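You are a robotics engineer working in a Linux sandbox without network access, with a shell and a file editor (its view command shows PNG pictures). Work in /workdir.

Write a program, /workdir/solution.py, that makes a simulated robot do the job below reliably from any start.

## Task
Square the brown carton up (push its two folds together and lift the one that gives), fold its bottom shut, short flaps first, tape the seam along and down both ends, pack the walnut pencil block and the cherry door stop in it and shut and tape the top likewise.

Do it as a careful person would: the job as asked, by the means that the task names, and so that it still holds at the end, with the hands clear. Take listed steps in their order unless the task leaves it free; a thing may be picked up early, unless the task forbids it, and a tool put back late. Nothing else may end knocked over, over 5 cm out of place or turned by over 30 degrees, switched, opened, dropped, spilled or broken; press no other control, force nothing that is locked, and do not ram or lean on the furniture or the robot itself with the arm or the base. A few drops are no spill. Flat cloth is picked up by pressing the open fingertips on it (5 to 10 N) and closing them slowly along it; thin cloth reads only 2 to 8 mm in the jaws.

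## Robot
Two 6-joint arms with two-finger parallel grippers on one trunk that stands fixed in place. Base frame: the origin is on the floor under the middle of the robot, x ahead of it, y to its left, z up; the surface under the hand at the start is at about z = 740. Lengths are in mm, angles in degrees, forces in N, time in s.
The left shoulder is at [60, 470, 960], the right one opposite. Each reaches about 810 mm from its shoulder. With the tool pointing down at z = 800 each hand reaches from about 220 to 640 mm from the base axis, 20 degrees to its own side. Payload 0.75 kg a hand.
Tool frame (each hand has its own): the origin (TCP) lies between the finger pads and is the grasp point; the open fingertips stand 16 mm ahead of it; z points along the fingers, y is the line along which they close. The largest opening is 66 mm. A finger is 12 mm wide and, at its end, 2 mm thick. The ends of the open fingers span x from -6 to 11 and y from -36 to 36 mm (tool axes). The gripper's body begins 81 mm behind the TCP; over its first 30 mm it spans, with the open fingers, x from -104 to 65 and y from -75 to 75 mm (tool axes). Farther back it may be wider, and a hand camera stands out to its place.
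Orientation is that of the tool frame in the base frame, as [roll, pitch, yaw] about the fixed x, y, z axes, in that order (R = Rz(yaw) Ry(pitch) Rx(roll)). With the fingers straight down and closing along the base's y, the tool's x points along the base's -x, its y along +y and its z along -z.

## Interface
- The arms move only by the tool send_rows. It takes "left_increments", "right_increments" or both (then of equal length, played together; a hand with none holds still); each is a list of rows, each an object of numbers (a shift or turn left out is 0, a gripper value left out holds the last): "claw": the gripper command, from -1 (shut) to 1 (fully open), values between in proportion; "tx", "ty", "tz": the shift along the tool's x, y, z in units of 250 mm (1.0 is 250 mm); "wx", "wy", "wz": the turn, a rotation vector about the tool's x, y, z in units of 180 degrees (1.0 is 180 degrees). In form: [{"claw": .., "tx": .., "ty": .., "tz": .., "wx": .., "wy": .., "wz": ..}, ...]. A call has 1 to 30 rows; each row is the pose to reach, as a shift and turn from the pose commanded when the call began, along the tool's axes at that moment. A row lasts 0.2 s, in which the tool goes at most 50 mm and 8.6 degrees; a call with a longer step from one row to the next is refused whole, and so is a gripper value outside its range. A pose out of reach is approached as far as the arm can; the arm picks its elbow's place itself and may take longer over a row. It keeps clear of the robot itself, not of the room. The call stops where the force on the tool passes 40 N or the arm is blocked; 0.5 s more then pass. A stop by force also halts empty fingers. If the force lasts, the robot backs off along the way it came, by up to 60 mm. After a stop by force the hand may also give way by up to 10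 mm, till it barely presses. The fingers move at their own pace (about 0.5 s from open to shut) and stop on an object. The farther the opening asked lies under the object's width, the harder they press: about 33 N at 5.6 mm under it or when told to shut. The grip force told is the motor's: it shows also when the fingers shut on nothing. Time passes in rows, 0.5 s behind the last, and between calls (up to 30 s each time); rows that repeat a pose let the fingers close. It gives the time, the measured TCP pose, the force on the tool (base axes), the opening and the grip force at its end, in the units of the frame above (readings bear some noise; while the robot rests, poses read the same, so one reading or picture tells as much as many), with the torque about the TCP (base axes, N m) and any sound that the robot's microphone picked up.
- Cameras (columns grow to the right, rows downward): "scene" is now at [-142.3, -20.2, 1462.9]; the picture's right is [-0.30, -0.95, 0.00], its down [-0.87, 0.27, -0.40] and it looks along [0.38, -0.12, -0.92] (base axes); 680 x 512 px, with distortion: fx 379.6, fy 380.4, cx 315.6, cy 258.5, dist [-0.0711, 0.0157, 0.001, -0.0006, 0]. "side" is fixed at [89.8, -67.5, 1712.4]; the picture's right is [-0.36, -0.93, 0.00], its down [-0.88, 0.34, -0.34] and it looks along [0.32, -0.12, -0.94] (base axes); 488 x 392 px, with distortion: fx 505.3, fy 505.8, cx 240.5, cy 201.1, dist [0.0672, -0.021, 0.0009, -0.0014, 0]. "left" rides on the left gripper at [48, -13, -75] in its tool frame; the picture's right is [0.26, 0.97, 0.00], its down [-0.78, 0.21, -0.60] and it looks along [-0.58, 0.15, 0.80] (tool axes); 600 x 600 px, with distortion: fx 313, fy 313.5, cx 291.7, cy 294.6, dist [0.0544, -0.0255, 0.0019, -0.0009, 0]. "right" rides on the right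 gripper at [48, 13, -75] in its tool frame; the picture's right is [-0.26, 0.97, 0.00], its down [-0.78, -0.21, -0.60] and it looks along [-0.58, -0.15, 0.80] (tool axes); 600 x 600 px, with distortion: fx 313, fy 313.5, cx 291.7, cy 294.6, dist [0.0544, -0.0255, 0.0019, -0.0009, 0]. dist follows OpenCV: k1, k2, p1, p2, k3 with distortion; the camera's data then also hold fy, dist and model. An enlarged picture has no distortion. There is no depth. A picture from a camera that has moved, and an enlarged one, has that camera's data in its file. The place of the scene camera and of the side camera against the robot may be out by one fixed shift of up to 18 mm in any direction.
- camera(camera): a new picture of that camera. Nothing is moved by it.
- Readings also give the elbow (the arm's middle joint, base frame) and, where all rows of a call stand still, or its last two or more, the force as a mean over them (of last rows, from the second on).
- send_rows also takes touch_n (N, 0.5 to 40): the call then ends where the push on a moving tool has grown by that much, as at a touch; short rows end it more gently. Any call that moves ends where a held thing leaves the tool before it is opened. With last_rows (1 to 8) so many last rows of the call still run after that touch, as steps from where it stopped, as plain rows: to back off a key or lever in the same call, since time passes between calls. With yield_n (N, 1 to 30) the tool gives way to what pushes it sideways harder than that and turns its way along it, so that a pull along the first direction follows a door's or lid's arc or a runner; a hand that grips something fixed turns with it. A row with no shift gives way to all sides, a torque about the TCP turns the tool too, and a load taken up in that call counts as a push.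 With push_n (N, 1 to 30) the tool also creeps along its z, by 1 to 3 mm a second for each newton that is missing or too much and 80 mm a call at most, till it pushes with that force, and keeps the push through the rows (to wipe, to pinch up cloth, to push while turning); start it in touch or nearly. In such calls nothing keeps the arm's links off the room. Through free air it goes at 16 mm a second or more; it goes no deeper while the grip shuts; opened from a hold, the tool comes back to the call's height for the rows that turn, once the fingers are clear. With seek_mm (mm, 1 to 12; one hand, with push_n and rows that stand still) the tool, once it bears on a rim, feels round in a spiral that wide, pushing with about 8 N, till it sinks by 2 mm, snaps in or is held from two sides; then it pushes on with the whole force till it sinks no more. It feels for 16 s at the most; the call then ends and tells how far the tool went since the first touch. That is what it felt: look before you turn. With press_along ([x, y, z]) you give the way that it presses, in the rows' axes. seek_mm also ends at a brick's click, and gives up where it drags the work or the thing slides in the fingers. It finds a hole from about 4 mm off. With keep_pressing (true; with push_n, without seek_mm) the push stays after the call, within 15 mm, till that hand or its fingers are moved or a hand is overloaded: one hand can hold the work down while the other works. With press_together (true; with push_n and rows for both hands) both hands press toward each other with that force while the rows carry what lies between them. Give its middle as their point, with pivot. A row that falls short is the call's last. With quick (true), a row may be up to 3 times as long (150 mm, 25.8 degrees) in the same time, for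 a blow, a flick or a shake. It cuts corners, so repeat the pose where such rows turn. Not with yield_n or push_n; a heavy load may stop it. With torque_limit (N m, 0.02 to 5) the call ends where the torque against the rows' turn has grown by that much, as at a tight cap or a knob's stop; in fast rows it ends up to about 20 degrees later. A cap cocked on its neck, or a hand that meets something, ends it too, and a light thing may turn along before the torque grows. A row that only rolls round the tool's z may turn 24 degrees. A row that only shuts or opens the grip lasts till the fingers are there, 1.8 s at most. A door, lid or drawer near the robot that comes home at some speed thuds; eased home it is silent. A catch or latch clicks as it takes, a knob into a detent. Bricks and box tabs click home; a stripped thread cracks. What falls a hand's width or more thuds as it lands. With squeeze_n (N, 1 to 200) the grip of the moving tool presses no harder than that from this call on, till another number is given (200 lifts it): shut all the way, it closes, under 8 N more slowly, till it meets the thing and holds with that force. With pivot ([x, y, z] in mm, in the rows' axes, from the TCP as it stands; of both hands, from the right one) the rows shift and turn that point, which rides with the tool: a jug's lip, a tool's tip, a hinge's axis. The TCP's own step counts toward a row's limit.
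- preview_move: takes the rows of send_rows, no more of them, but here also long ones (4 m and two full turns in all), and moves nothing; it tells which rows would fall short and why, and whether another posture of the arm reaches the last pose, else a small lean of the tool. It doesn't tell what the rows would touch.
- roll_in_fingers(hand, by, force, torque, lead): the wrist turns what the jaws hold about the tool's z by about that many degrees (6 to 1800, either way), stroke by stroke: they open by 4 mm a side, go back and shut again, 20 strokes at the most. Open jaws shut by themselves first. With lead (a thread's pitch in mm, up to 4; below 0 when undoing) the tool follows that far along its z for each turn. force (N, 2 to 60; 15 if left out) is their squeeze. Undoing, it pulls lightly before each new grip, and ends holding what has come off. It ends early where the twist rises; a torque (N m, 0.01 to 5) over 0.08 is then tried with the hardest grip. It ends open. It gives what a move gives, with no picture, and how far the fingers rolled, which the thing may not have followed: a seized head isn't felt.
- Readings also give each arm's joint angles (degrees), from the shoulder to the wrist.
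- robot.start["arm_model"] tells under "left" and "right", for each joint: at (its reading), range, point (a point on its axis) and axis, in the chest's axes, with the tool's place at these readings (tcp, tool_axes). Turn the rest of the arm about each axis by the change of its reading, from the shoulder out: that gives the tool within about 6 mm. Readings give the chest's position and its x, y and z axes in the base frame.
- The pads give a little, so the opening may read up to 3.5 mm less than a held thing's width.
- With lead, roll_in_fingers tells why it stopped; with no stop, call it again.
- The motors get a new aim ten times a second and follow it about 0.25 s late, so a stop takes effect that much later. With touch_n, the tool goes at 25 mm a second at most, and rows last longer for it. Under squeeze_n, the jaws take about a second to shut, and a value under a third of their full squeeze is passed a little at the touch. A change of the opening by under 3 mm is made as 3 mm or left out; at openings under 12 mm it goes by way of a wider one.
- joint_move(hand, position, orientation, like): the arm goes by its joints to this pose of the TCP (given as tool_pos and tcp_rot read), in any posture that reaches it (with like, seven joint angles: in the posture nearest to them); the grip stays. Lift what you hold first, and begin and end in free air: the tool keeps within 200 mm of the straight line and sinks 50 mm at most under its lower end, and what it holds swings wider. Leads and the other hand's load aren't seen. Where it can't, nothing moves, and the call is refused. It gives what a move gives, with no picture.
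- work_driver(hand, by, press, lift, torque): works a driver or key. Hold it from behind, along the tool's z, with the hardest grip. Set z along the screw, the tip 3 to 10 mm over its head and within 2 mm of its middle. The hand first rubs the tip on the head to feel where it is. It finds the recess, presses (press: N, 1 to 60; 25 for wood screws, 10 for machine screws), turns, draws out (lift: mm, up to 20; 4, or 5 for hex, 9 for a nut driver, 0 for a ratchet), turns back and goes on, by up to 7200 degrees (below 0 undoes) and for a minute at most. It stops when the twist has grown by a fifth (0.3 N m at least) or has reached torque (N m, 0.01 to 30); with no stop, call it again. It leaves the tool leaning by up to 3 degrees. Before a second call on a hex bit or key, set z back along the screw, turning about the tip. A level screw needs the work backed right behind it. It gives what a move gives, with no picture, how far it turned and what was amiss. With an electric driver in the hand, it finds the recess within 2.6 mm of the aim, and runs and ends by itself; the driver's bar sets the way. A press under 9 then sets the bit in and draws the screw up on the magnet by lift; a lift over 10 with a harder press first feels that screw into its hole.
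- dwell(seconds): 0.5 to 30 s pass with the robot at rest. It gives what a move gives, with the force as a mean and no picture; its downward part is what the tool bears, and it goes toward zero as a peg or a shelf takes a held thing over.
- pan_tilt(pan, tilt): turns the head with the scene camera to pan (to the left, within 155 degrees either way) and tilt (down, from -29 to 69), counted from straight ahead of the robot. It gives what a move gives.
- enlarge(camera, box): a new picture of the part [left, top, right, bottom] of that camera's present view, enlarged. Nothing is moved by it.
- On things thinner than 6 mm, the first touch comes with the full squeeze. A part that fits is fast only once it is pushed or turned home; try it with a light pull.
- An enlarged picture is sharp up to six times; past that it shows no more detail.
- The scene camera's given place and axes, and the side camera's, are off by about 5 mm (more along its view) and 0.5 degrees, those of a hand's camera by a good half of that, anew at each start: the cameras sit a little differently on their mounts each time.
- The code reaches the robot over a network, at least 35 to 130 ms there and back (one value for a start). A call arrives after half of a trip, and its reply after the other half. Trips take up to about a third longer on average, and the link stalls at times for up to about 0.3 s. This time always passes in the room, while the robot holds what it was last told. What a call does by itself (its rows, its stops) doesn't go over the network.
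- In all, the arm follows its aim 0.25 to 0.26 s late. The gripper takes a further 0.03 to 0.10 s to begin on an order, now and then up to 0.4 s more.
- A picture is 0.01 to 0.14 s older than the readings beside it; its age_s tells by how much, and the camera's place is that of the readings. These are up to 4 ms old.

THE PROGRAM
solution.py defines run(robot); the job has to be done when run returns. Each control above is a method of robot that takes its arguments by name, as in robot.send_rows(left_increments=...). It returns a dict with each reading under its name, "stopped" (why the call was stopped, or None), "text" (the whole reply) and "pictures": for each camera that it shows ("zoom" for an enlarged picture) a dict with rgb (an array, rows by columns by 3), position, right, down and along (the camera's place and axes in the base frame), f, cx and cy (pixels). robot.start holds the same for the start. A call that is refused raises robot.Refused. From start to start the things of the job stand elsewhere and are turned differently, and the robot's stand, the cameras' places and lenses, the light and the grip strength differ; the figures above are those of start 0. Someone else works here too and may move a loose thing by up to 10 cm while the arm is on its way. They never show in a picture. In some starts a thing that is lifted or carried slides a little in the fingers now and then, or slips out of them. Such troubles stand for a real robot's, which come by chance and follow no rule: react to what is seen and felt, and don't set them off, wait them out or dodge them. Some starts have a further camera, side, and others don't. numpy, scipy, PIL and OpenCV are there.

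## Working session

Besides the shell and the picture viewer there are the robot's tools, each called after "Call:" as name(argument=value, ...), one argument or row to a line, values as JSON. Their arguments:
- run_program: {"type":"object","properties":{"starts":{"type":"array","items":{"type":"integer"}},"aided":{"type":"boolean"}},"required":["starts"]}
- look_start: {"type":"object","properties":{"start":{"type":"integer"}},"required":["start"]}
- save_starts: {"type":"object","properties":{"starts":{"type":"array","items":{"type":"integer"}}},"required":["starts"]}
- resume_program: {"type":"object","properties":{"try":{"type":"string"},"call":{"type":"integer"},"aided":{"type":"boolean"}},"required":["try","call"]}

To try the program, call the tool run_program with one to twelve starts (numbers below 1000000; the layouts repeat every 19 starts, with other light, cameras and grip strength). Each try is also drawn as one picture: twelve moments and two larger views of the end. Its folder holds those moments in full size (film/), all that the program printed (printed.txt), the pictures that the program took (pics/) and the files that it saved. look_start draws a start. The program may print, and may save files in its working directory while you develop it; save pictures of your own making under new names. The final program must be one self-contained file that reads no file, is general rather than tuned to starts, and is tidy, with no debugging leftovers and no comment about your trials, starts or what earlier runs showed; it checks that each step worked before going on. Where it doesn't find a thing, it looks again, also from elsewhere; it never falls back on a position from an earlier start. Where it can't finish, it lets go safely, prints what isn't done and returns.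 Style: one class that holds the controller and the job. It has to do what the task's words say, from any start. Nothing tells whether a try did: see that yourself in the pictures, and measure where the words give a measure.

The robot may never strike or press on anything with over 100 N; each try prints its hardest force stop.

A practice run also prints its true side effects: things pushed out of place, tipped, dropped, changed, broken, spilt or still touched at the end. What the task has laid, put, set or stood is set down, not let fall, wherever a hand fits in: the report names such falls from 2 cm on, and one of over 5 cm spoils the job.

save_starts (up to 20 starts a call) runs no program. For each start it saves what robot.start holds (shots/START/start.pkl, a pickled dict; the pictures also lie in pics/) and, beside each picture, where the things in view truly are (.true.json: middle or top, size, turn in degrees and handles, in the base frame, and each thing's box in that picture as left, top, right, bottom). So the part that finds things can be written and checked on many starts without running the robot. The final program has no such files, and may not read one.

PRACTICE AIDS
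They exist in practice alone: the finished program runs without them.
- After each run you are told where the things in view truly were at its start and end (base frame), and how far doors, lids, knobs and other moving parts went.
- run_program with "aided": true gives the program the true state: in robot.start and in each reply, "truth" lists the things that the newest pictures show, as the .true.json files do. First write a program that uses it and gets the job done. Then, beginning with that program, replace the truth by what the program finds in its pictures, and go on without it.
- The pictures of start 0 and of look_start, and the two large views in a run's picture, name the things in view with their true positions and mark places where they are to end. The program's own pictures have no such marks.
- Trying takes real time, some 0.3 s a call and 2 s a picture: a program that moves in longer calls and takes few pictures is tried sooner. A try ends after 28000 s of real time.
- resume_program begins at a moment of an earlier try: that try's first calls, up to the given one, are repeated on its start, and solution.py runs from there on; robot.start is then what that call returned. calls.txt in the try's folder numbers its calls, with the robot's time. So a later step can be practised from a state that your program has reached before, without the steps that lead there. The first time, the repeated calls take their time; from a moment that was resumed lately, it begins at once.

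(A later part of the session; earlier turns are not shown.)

```bash
cd /workdir; ls; ls src dev; wc -l src/*.py; cat src/p1.py
```

```text
dev
pics
runs
shots
solution.py
src
start0
dev:
a1.py
a2.py
a3.py
a4.py
a5.py
a6.py
a7.py
b.sh
b1.py
b2.py
b3.py
b4.py
b5.py
b6.py
b7.py
c1.py
c2.py
core.py
dr.py
dry.py
dv.py
e1.py
e10.py
e11.py
e12.py
e13.py
e14.py
e15.py
e16.py
e17.py
e18.py
e19.py
e2.py
e20.py
e21.py
e22.py
e23.py
e24.py
e25.py
e26.py
e27.py
e28.py
e29.py
e3.py
e30.py
e31.py
e32.py
e33.py
e34.py
e35.py
e36.py
e37.py
e38.py
e39.py
e4.py
e40.py
e41.py
e42.py
e43.py
e5.py
e6.py
e7.py
e8.py
e9.py
f1.py
f2.py
fitk.py
lay.pkl
lay.py
m.sh
mk.sh
mont.py
nt.py
rect.py
t1.py
toolview.py
vis.py
vt.py

src:
p1.py
p2.py
p3.py
p4.py
p5.py
p6.py
p9.py
  217 src/p1.py
  343 src/p2.py
  297 src/p3.py
  130 src/p4.py
  294 src/p5.py
  228 src/p6.py
   17 src/p9.py
 1526 total
"""Set up a flat carton, tape its bottom, pack two wooden things, then shut and tape its top.

Lengths are in mm and angles in degrees. A pose is a pair (position, rotation matrix) in the base frame.
The arms' readings are off by some degrees, so the arms and cameras are first calibrated on the flat
carton. From then on every step is planned from shape models that are fitted to the pictures.
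"""
import functools
import itertools
import math

import cv2
import numpy as np
from scipy.linalg import block_diag
from scipy.ndimage import gaussian_filter1d, maximum_filter1d
from scipy.spatial import ConvexHull
from scipy.spatial.transform import Rotation

# ---------------------------------------------------------------- geometry

AHEAD, LEFT, UP = np.eye(3)
LEVEL = np.array([1., 1., 0.])
TABLE = 740.


def sin(angle):
    return math.sin(math.radians(angle))


def cos(angle):
    return math.cos(math.radians(angle))


def wrap(angle, period=360):
    return (angle + period / 2) % period - period / 2


def norm(v):
    return np.linalg.norm(v, axis=-1)


def unit(v):
    return np.asarray(v, float) / norm(v)


def ramp(value, zero, one):
    return np.clip((value - zero) / (one - zero), 0, 1)


def spin(vector):
    """The rotation matrix of a rotation vector."""
    return cv2.Rodrigues(np.radians(np.asarray(vector, float)))[0]


def turn_of(R):
    """The rotation vector of a rotation matrix."""
    return np.degrees(Rotation.from_matrix(R).as_rotvec())


def heading(v):
    return math.degrees(math.atan2(v[1], v[0]))


def toward(bearing):
    return np.array([cos(bearing), sin(bearing), 0.])


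def frame(z, x):
    """The axes with this z, and with x as near to the given one as can be."""
    z = unit(z)
    x = unit(x - z * (x @ z))
    return np.column_stack([x, np.cross(z, x), z])


def pointing(bearing, dip, roll=0):
    """Tool axes with the fingers toward a bearing and below the level; at roll 0 the jaws are level."""
    ahead = toward(bearing)
    return frame(cos(dip) * ahead - sin(dip) * UP, -sin(dip) * ahead - cos(dip) * UP) @ spin(roll * UP)


def compose(a, b):
    return a[0] + a[1] @ b[0], a[1] @ b[1]


def invert(pose):
    return -pose[1].T @ pose[0], pose[1].T


def shifted(pose, offset):
    return pose[0] + offset, pose[1]


def swung(pose, centre, turn):
    """The pose after a turn (a rotation vector) about a point."""
    R = spin(turn)
    return centre + R @ (pose[0] - centre), R @ pose[1]


def between(a, b, t):
    return a[0] + t * (b[0] - a[0]), a[1] @ spin(t * turn_of(a[1].T @ b[1]))


def block(x, y, z):
    """An axis-parallel box from its spans, as (middle, axes, half sizes)."""
    spans = np.array([x, y, z], float)
    return spans.mean(1), np.eye(3), np.abs(spans[:, 1] - spans[:, 0]) / 2


def placed(pose, boxes):
    return [compose(pose, box) + (box[2],) for box in boxes]


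def skin(boxes, step=18):
    """Points on the faces of boxes."""
    points = []
    for middle, R, half in boxes:
        grid = np.stack(np.meshgrid(*[np.linspace(-1, 1, int(2 * h / step) + 2) for h in half]), -1).reshape(-1, 3)
        points.append(middle + (grid[np.abs(grid).max(1) == 1] * half) @ R.T)
    return np.vstack(points)


def distance(clouds, boxes, limit=60.):
    """For each cloud of points, its distance to the nearest box, up to a limit; below zero if it is in one."""
    clouds = np.asarray(clouds)
    least, low, high = np.full(len(clouds), limit), clouds.min(1), clouds.max(1)
    for middle, R, half in boxes:
        extent = np.abs(R) @ half + limit
        near = ((low < middle + extent) & (high > middle - extent)).all(1)
        if near.any():
            out = np.abs((clouds[near] - middle) @ R) - half
            least[near] = np.minimum(least[near], (norm(np.maximum(out, 0)) + np.minimum(out.max(-1), 0)).min(1))
    return least


# ---------------------------------------------------------------- the robot's build

HANDS = ('left', 'right')
SHOULDER = {'left': np.array([60., 470., 960.]), 'right': np.array([60., -470., 960.])}
JOINT_SIGNS = {'left': np.array([-1., 1, 1, -1, 1, -1]), 'right': np.ones(6)}
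JOINT_RANGE = np.array([[-175., -104, 24, -175, 4, -175], [175., 70, 178, 175, 126, 175]])
JOINT_STIFFNESS = np.array([95., 400, 200, 40, 90, 25])  # N m per radian
JOINT_LAG = np.array([[.13, 1.45, .35, .25, .2, .15], [-.13, -.35, -.45, -.25, -.2, -.25]])  # falling, rising
UPPER_ARM, FOREARM, WRIST = np.array([60., 0., 300.]), 300., 200.
FLANGE = np.array([[0., 0, 1], [0, 1, 0], [-1, 0, 0]])
FULL_OPENING = 66.
BASE_PLATE = block((-300, 185), (-800, 800), (780, 833))
TABLE_TOP = block((150, 1200), (-1200, 1200), (TABLE - 200, TABLE))
# What the readings may be off by: for each arm its joints, its base, and its camera's place and axes; then the head's
ERROR_SIZES = np.array(([1, 1, 1, 3, 3, 3] + [6] * 3 + [3] * 3 + [.4] * 3) * 2 + [11] * 3 + [.5] * 3)
ERRORS_OF = {'left': slice(0, 15), 'right': slice(15, 30), 'scene': slice(30, 36)}


def forward(hand, joints):
    """The tool's pose, and a point on each joint's axis with the axis."""
    q = joints * JOINT_SIGNS[hand]
    waist = spin(q[0] * UP)
    elbow = SHOULDER[hand] + waist @ spin(q[1] * LEFT) @ UPPER_ARM
    forearm = waist @ spin((q[1] + q[2] - 90) * LEFT)
    wrist = elbow + FOREARM * forearm[:, 0]
    rolled = forearm @ spin(q[3] * AHEAD)
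    palm = rolled @ spin(q[4] * LEFT) @ spin(q[5] * AHEAD)
    points = np.array([SHOULDER[hand], SHOULDER[hand], elbow, wrist, wrist, wrist])
    axes = np.array([UP, waist[:, 1], waist[:, 1], forearm[:, 0], rolled[:, 1], palm[:, 0]])
    return (wrist + WRIST * palm[:, 0], palm @ FLANGE), points, axes * JOINT_SIGNS[hand][:, None]


def inverse(hand, pose):
    """The joint angles for a tool pose, elbow up and wrist bent forward; None if it is too far."""
    x, y, z = pose[0] - WRIST * pose[1][:, 2] - SHOULDER[hand]
    out, upper = math.hypot(x, y), norm(UPPER_ARM)
    span = math.hypot(out, z)
    if not 80 < span < upper + FOREARM - .5:
        return None
    lean = math.atan2(out, z) - math.acos((upper ** 2 + span ** 2 - FOREARM ** 2) / (2 * upper * span))
    shoulder = lean - math.atan2(UPPER_ARM[0], UPPER_ARM[2])
    elbow = (math.atan2(out - upper * math.sin(lean), z - upper * math.cos(lean)) - shoulder + 1) % math.tau - 1
    arm = np.degrees([math.atan2(y, x), shoulder, elbow])
    M = (spin(arm[0] * UP) @ spin((arm[1] + arm[2] - 90) * LEFT)).T @ pose[1] @ FLANGE.T
    wrist = np.degrees([math.atan2(M[1, 0], -M[2, 0]), math.acos(np.clip(M[0, 0], -1, 1)), math.atan2(M[0, 1], M[0, 2])])
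    return np.r_[arm, wrist] * JOINT_SIGNS[hand]


def leeway(joints):
    """How far the joints are from the ends of their ranges; below zero beyond them."""
    return -99. if joints is None else min((joints - JOINT_RANGE[0]).min(), (JOINT_RANGE[1] - joints).min())


def hand_boxes(hand, opening):
    """The gripper in tool axes: fingers, slide, the two cameras and the wrist."""
    side = 1 if hand == 'right' else -1
    fingers = [block((-6 - 20 * f, 11 + 14 * f * f), (s * opening / 2, s * (opening / 2 + 2 + 20 * f)),
                     (16 - 65 * f, 16 - 65 * f + 22)) for f in (1 / 3, 2 / 3, 1) for s in (1, -1)]
    links = block((-20, 20), (-opening / 2 - 30, opening / 2 + 30), (-76, -49))
    return fingers + [links, block((-20, 20), (-77, 77), (-100, -76)), block((-120, -65), (-25, 25), (-137, -93)),
                      block((40, 65), (side, 25 * side), (-98, -75)), block((-60, 30), (-25, 25), (-150, -100)),
                      block((-35, 30), (-28, 28), (-225, -150))]


@functools.lru_cache(None)
def hand_skin(hand, opening):
    return skin(hand_boxes(hand, opening))


def limb_boxes(points, axes):
    """The upper arm and the forearm."""
    return [((a + b) / 2, frame(b - a, axes[1]), np.array([30, 30, norm(b - a) / 2 + 15]))
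            for a, b in ((points[1], points[2]), (points[2], points[3]))]


def tip_at(point, R, across=2.5, sideways=0.):
    """The tool pose that has the fingertips at a point; across picks a place on their width, -6 to 11."""
    return point - R @ [across, sideways, 16], R


def touching(point, normal, R):
    """The tool pose that has the fingertips' foremost edge at a point of a face."""
    return tip_at(point, R, -6 if R[:, 0] @ normal > 0 else 11)
```

```bash
cd /workdir; cat src/p2.py
```

```text
# ---------------------------------------------------------------- shapes of the things


def brown(c):
    return ramp(c[..., 1], .03, .09) * ramp(c[..., 2], .1, .2) * ramp(c[..., 0], 3.3, 3.7)


def walnut(c):
    return ramp(c[..., 1], .1, .18) * ramp(c[..., 2], .05, .12) * ramp(c[..., 2], .55, .45) * ramp(c[..., 0], 4.75, 4.45)


def cherry(c):
    return ramp(c[..., 1], .27, .36) * ramp(c[..., 2], .18, .26) * ramp(c[..., 2], .65, .55) * ramp(c[..., 0], 3.7, 4.1)


def red(c):
    return ramp(c[..., 1] - c[..., 2], .15, .3) * ramp(c[..., 1], .25, .4)


def amber(c):
    return ramp(c[..., 1], .12, .22) * ramp(c[..., 2], .2, .35)


def black(c):
    return ramp(c[..., 0], 4.8, 4.4)


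def white(c):
    return ramp(np.abs(c[..., 1]) + np.abs(c[..., 2]), .3, .2) * ramp(c[..., 0], 4.5, 4.8)


def solid(corners, colour, creases=False, step=9.):
    """A convex body: its face planes, and points strewn along its edges with the two faces that meet there."""
    corners = np.array(corners, float)
    planes = np.unique(ConvexHull(corners).equations.round(5) + 0., axis=0)
    on = np.abs(corners @ planes[:, :3].T + planes[:, 3]) < .02
    points, tangents, faces = [], [], []
    for (a, on_a), (b, on_b) in itertools.combinations(zip(corners, on), 2):
        pair, length = np.flatnonzero(on_a & on_b), norm(b - a)
        if len(pair) == 2 and length > 4.5:
            count = max(1, int(length / step))
            points += [a + (b - a) * (k + .5) / count for k in range(count)]
            tangents += [(b - a) / length] * count
            faces += [pair] * count
    sharp = planes[faces][:, :, :3].prod(1).sum(1) < .8
    return dict(corners=corners, planes=planes, points=np.array(points), tangents=np.array(tangents),
                faces=np.array(faces), crease=sharp & creases, colour=colour, box=block(*zip(corners.min(0), corners.max(0))))


def cuboid(x, y, z):
    return list(itertools.product(x, y, z))


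def cylinder(x, y, radius, heights, sides=24):
    return [(x + radius * cos(a), y + radius * sin(a), z) for a in np.arange(sides) * 360 / sides for z in heights]


LONG, SHORT, CARD, FLAP = 105., 75., 3.4, 75.5  # half sizes inside the carton, card thickness, flap length
HINGE = (50.8, 47.2)  # the long and the short flaps' hinges, from the carton's middle
FLAT = 2.  # the angle at the flat carton's folds
ROLLER, ROLLER_RADIUS = np.array([141., -50., 0.]), 11.  # in the gun's axes: x to its nose, z up as it lies
HANDLE, NOSE = np.array([-87., -17.7, 0.]), np.array([152., -50., -25.])
SHAPES = {
    'carton': [solid(cuboid((-a, a), (-b, b), (-CARD / 2, CARD / 2)), brown)
               for a, b in [(LONG, HINGE[0])] * 2 + [(SHORT, HINGE[1])] * 2]
    + [solid(cuboid((-a, a), (0, FLAP), (-CARD / 2, CARD / 2)), brown) for a in [103.5, 103.5, 71.5, 71.5] * 2],
    'pencil block': [solid(cuboid((-55, 55), (-22, 22), (-19, 19)), walnut, True, 6)],
    'door stop': [solid([(x, y, z) for x, z in ((-60, -17), (-60, 17), (-47, 17), (60, -14), (60, -17)) for y in (-19, 19)],
                        cherry, True, 6)],
    'tape gun': [solid([c for x, y, z in (((-152, -25), 7.5, 13.5), ((-149, -28), 10.5, 13.5), ((-149, -28), 7.5, 16.5))
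                        for c in cuboid(x, (-17.7 - y, -17.7 + y), (-z, z))], red, False, 6),
                 solid(cylinder(36, 9.6, 52.5, (-24.5, 24.5)), amber, True),
                 solid(cylinder(36, 9.6, 36, (-25.5, 25.5)), red),
                 solid(cylinder(*ROLLER[:2], ROLLER_RADIUS, (-25, 25), 12), black)],
    'leaflet': [solid([(x, y + d, z) for x in (-210, 210) for y, z in ((-76, -132), (76, 132)) for d in (0, 2)],
                      white, False, 20)],
}
RESTING_HEIGHT = {'carton': CARD, 'pencil block': 19., 'door stop': 17., 'tape gun': 26.3, 'leaflet': 132.}


def lying(name, x, y, yaw):
    """A thing as it lies on the table at the start. The carton's bends are its folds' angle and its eight flaps'."""
    bends = np.r_[FLAT, np.zeros(8)] if name == 'carton' else np.zeros(0)
    return dict(name=name, pose=(np.array([x, y, TABLE + RESTING_HEIGHT[name]]), spin(yaw * UP)), bends=bends)


def varied(thing, change):
    """A thing after a shift, a turn and a change of its bends."""
    position, R = thing['pose']
    return dict(thing, pose=(position + change[:3], spin(change[3:6]) @ R), bends=thing['bends'] + change[6:])


def bent(carton, angles):
    """The carton with some of its bends, given by their places, set anew."""
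    return dict(carton, bends=np.array([angles.get(k, angle) for k, angle in enumerate(carton['bends'])], float))


def part_poses(thing):
    """The poses of a thing's bodies. The carton's own pose is its front wall's, with x along it and y from bottom
    to top; its bodies are the front, back, left and right wall, then their bottom flaps, then their top flaps."""
    if thing['name'] != 'carton':
        return [thing['pose']] * len(SHAPES[thing['name']])
    origin, R = thing['pose']
    along, up, inward = R.T
    s, c = sin(thing['bends'][0]), cos(thing['bends'][0])
    side, normal = c * along + s * inward, c * inward - s * along
    poses = [(origin + SHORT * side + offset + n * CARD / 2, np.array([R @ [m[2], 0, -m[0]], up, n]).T)
             for offset, n in ((-SHORT * side, -inward), (SHORT * side, inward), (-LONG * along, normal), (LONG * along, -normal))
             for m in [n @ R]]
    for k, angle in enumerate(thing['bends'][1:]):
        (middle, wall), end, s, c = poses[k % 4], 1 if k > 3 else -1, sin(angle), cos(angle)
        poses.append((middle + end * HINGE[k % 4 > 1] * up, wall @ [[end, 0, 0], [0, end * c, end * s], [0, -s, c]]))
    return poses


def middle_of(thing):
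    return np.mean([pose[0] for pose in part_poses(thing)[:4]], axis=0)


def grounded(thing):
    """The thing as it rests on the table, with one of its axes upright."""
    R = thing['pose'][1]
    upright = R[:, np.abs(R[2]).argmax()]
    thing = dict(thing, pose=swung(thing['pose'], middle_of(thing), np.degrees(np.cross(upright * np.sign(upright[2]), UP))))
    return dict(thing, pose=shifted(thing['pose'], (TABLE - np.vstack(corners_of(thing))[:, 2].min()) * UP))


def mouth(carton):
    """The standing carton's upper flaps by side: each one's place in bends, its hinge's middle and outward normal."""
    first, poses, flaps = 8 if carton['pose'][1][2, 1] > 0 else 4, part_poses(carton), {}
    for k in range(4):
        normal = poses[k][1][:, 2]
        side = ('far' if normal[0] > 0 else 'near') if k < 2 else ('left' if normal[1] > 0 else 'right')
        flaps[side] = dict(index=first + k - 3, hinge=poses[first + k][0], out=normal, angle=carton['bends'][first + k - 3])
    return flaps


def on_flap(flap, angle, reach, off=0.):
    """For a flap folded in by an angle: a point so far from its hinge and off its outer face, the way from
    the hinge to its edge, and its outer face's normal."""
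    edgeward, normal = cos(angle) * UP - sin(angle) * flap['out'], cos(angle) * flap['out'] + sin(angle) * UP
    return flap['hinge'] + reach * edgeward + (CARD / 2 + off) * normal, edgeward, normal


def boxes_of(thing):
    """The room that a thing takes up."""
    if thing['name'] == 'leaflet':
        return placed(thing['pose'], [(np.zeros(3), spin(60 * AHEAD), np.array([210., 153., 4.]))])
    return [placed(pose, [body['box']])[0] for pose, body in zip(part_poses(thing), SHAPES[thing['name']])]


def corners_of(thing):
    return [body['corners'] @ R.T + p for (p, R), body in zip(part_poses(thing), SHAPES[thing['name']])]


# ---------------------------------------------------------------- fitting shapes to pictures


def log_colours(rgb):
    """Brightness, red over green and green over blue, as logarithms: the ratios hardly change with the light."""
    g = np.log(cv2.GaussianBlur(rgb.astype(np.float32), (0, 0), .8) + 6)
    return np.dstack([g.mean(2), g[..., 0] - g[..., 1], g[..., 1] - g[..., 2]])


def project(lens, camera, points):
    """Pixel places of points; the camera is a pose whose axes are right, down and along the view."""
    fx, fy, cx, cy, k1, k2, p1, p2 = lens
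    Q = (points - camera[0]) @ camera[1]
    depth = np.maximum(Q[..., 2], 1.)
    x, y = Q[..., 0] / depth, Q[..., 1] / depth
    r = np.minimum(x * x + y * y, 2.2)
    k = 1 + k1 * r + k2 * r * r
    return np.stack([fx * (x * k + 2 * p1 * x * y + p2 * (r + 2 * x * x)) + cx,
                     fy * (y * k + p1 * (r + 2 * y * y) + 2 * p2 * x * y) + cy], -1)


def sample(image, pixels, border=cv2.BORDER_REPLICATE):
    pixels = pixels.astype(np.float32)
    return cv2.remap(image, pixels[..., 0], pixels[..., 1], cv2.INTER_LINEAR, borderMode=border)


def hidden(points, eye, normals, offsets):
    """Which points a convex body, given by its face planes, hides from the eye."""
    out, slope = points @ normals.T + offsets, (eye - points) @ normals.T
    slope[np.abs(slope) < 1e-9] = 1e-9
    at = -out / slope
    return np.maximum(np.where(slope < 0, at, 0).max(1), 2 / norm(eye - points)) < np.where(slope > 0, at, 1).min(1)


def shadowed(points, eye, boxes):
    """Which points lie behind any of the boxes."""
    behind = np.zeros(len(points), bool)
    for middle, R, half in boxes:
        if (np.abs((eye - middle) @ R) > half).any():
            normals = np.vstack([R.T, -R.T])
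            behind |= hidden(points, eye, normals, -normals @ middle - np.tile(half, 2))
    return behind


def in_place(poses, bodies, points):
    positions, axes = (np.array(v)[bodies] for v in zip(*poses))
    return np.einsum('nij,nj->ni', axes, points) + positions


def outline(thing, eye, screens):
    """The points of a thing's edges that show from the eye: their bodies, and places and tangents in those."""
    shape, poses, found = SHAPES[thing['name']], part_poses(thing), []
    for k, (body, (p, R)) in enumerate(zip(shape, poses)):
        facing = (body['planes'] @ np.r_[R.T @ (eye - p), 1] > 0)[body['faces']]
        keep = (facing[:, 0] != facing[:, 1]) | (facing[:, 0] & body['crease'])
        if thing['name'] == 'carton':  # a crease that is hardly bent doesn't show
            straight, y = np.abs(thing['bends'][1:]) < 15, body['points'][:, 1]
            keep &= ~((np.abs(y) > HINGE[k > 1] - .1) & straight[k + 4 * (y > 0)] if k < 4 else (y < .1) & straight[k - 4])
        found.append((np.full(keep.sum(), k), body['points'][keep], body['tangents'][keep]))
    bodies, points, tangents = (np.concatenate(v) for v in zip(*found))
    places = in_place(poses, bodies, points)
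    seen = ~shadowed(places, eye, screens)
    for k, (body, (p, R)) in enumerate(zip(shape, poses)):
        normals = body['planes'][:, :3] @ R.T
        seen &= (bodies == k) | ~hidden(places, eye, normals, body['planes'][:, 3] - normals @ p + .2 * (len(shape) < 12) - .2)
    return bodies[seen], points[seen], tangents[seen]


def probe(view, model, x, spread):
    """Where a picture should show edges, their outward normals, and how they move with each unknown."""
    thing, camera = model(x, view)
    shape, poses, lens = SHAPES[thing['name']], part_poses(thing), view['lens']
    bodies, points, tangents = outline(thing, camera[0], view['screens'])
    places = in_place(poses, bodies, points)
    pixels, depth = project(lens, camera, places), (places - camera[0]) @ camera[1][:, 2]
    along, scale = project(lens, camera, in_place(poses, bodies, points + tangents)) - pixels, lens[0] / np.maximum(depth, 1)
    ok = ((pixels > 3) & (pixels < np.array(view['log'].shape[1::-1]) - 4)).all(1) & (depth > 25) & (norm(along) > .25 * scale)
    if ok.sum() < 4:
        return None
    bodies, points, pixels, along = bodies[ok], points[ok], pixels[ok], along[ok] / norm(along[ok])[:, None]
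    middles = np.array([body['corners'].mean(0) for body in shape])[bodies]
    inward = project(lens, camera, in_place(poses, bodies, points + .05 * (middles - points))) - pixels
    normals = along @ [[0, 1], [-1, 0]]
    normals *= np.where((inward * normals).sum(1) > 0, -1, 1)[:, None]
    slopes = []
    for column in spread.T:
        other, moved = model(x + .02 * column, view)
        slopes.append(((project(lens, moved, in_place(part_poses(other), bodies, points)) - pixels) * normals).sum(1) / .02)
    return dict(log=view['log'], pixels=pixels, normals=normals, along=along, slopes=np.array(slopes).T, scale=scale[ok],
                colours=np.array([body['colour'] for body in shape])[bodies])


def edge_profile(p, reach):
    """Contrast along each probe's normal, and how well the colour on its inner side suits the body."""
    across = p['pixels'][:, None] + p['normals'][:, None] * np.arange(-reach - 4, reach + 5.)[:, None]
    strip = sum(sample(p['log'], across + k * p['along'][:, None]) for k in (-4, -2, 0, 2, 4)) / 5
    contrast = norm((strip[:, 5:-3] - strip[:, 3:-5]) * [.5, 1.2, .7])
    inner, suits = (strip[:, :-8] + strip[:, 1:-7]) / 2, np.zeros_like(contrast)
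    for colour in set(p['colours']):
        suits[p['colours'] == colour] = colour(inner[p['colours'] == colour])
    strength = contrast ** 2 / (contrast ** 2 + .03 ** 2) * suits * (contrast >= maximum_filter1d(contrast, 3, axis=1))
    return contrast, strength


def narrow(probes, mean, cov, rng, rounds=8, count=900):
    """Narrow a cloud of guesses down to those whose edges lie on edges of the pictures."""
    root = np.linalg.cholesky(cov)
    slopes = np.vstack([p['slopes'] for p in probes]) @ root
    sizes, modes = np.linalg.eigh(slopes.T @ slopes / len(slopes))
    felt = sizes >= min(.05, sizes[-1])
    slopes, basis, rest = slopes @ modes[:, felt], root @ modes[:, felt], root @ modes[:, ~felt]
    reach = int(np.clip(3 * norm(slopes).max(), 8, 110))
    strength = np.vstack([edge_profile(p, reach)[1] for p in probes])
    blurred = np.array([np.minimum(gaussian_filter1d(strength, w, axis=1, mode='constant') * w * 2.5,
                                   maximum_filter1d(strength, 4 * w + 1, axis=1)) for w in (1, 2, 4, 8, 16, 32)], np.float32)
    rows, centre, cloud = np.arange(len(slopes)), np.zeros(felt.sum()), np.eye(felt.sum())
    for _ in range(rounds):
        root = np.linalg.cholesky(cloud)
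        table = blurred[np.clip(np.round(np.log2(.4 * norm(slopes @ root) + 1e-6)), 0, 5).astype(int), rows].ravel()
        guesses = centre + rng.standard_normal((count, len(centre))) @ root.T
        index = np.clip(np.rint(guesses @ slopes.T).astype(int) + reach, 0, 2 * reach) + rows * (2 * reach + 1)
        score = min(.25, 60 / len(rows)) * table[index].sum(1) - .5 * ((guesses @ basis.T + mean) ** 2).sum(1)
        best = guesses[np.argsort(-score)[:count // 12]]
        centre, cloud = best.mean(0), .75 * np.cov(best.T).reshape(cloud.shape) + .25 * cloud
    return basis @ centre, 3 * basis @ cloud @ basis.T + rest @ rest.T + .004 * np.eye(len(mean))


def polish(probes, mean, width):
    """One least-squares step onto the nearest edges. Also gives the covariance and how well each point hit."""
    reach, found = int(3 * width + 2), []
    for p in probes:
        contrast, strength = edge_profile(p, reach)
        a, b, c = contrast[:, :-2], contrast[:, 1:-1], contrast[:, 2:]
        at = np.arange(1 - reach, reach) + np.clip(.5 * (a - c) / np.minimum(a - 2 * b + c, -1e-6), -.5, .5)
        merit = strength[:, 1:-1] * np.exp(-.5 * (at / (width * np.maximum(1, p['scale'] / 1.5))[:, None]) ** 2)
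        best = np.arange(len(merit)), merit.argmax(1)
        found.append((at[best], merit[best], np.hypot(.7, .9 * p['scale'])))
    offsets, hits, noise = (np.concatenate(v) for v in zip(*found))
    slopes, weights = np.vstack([p['slopes'] for p in probes]), hits * (hits > .1) / noise ** 2 / 4
    cov = np.linalg.inv(slopes.T @ (slopes * weights[:, None]) + np.eye(len(mean)))
    return cov @ (slopes.T @ (weights * offsets) - mean), cov, hits


def fit(views, model, start, spread, sweeps=2):
    """Fit unknowns to pictures. model(x, view) gives a thing and the camera; the prior is start + spread @ noise.
    The result's match is the share of the expected edge points that were found."""
    spread = spread[:, spread.any(0)]
    rng, z, cov = np.random.default_rng(0), np.zeros(spread.shape[1]), np.eye(spread.shape[1])
    for width in [0] * sweeps + [2.5, 1.8, 1.5, 1.5]:
        probes = [p for p in (probe(view, model, start + spread @ z, spread) for view in views) if p]
        if not probes:
            return dict(x=start, cov=spread @ spread.T, match=0., hits=0.)
        if width:
            step, cov, hits = polish(probes, z, width)
        else:
            step, cov = narrow(probes, z, cov, rng)
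        z = z + step
    return dict(x=start + spread @ z, cov=spread @ cov @ spread.T, match=hits.sum() / max(len(hits), 25), hits=hits.sum())


def likely_places(view, camera, thing, reach, turns, count=5, cell=4.):
    """Copies of a thing, shifted over the table and turned, whose silhouette has its colours and stands out."""
    middle, eye, pad = middle_of(thing), camera[0], 380
    cells = np.array([np.arange(-r - pad, r + pad + 1, cell) for r in reach], object)
    grid = np.stack(np.meshgrid(*cells, [0], indexing='ij'), -1)[:, :, 0].astype(float) + middle
    picture = sample(view['log'], project(view['lens'], camera, grid), cv2.BORDER_CONSTANT)
    shape, size, found = SHAPES[thing['name']], int(2 * pad / cell) + 1, []
    maps = {colour: colour(picture).astype(np.float32) for colour in {body['colour'] for body in shape}}
    for turn in turns:
        guess, masks = dict(thing, pose=swung(thing['pose'], middle, turn * UP)), np.zeros((size, size), np.uint8)
        for k, corners in enumerate(corners_of(guess)):
            flat = eye + (corners - eye) * ((middle[2] - eye[2]) / (corners[:, 2:] - eye[2]))
            cv2.fillConvexPoly(masks, cv2.convexHull(np.rint((flat - middle + pad)[:, 1::-1] / cell).astype(np.int32)), k + 1)
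        ring = (cv2.dilate(masks, np.ones((11, 11))) > 0) & (cv2.dilate(masks, np.ones((3, 3))) == 0)
        score = 0
        for colour, image in maps.items():
            inside = np.isin(masks, [k + 1 for k, body in enumerate(shape) if body['colour'] is colour])
            kernel = inside / (masks > 0).sum() - ring / ring.sum() * inside.sum() / (masks > 0).sum()
            score = score + cv2.matchTemplate(image, kernel.astype(np.float32), cv2.TM_CCORR)
        for i, j in np.argwhere(score == cv2.dilate(score, np.ones((15, 15)))):
            found.append((score[i, j], turn, np.array([i * cell - reach[0], j * cell - reach[1], 0])))
    chosen = []
    for score, turn, shift in sorted(found, key=lambda f: -f[0])[:200]:
        if all(norm(shift - s) > 25 or abs(wrap(turn - t)) > 25 for t, s in chosen):
            chosen.append((turn, shift))
    return [dict(thing, pose=shifted(swung(thing['pose'], middle, turn * UP), shift)) for turn, shift in chosen[:count]]
```

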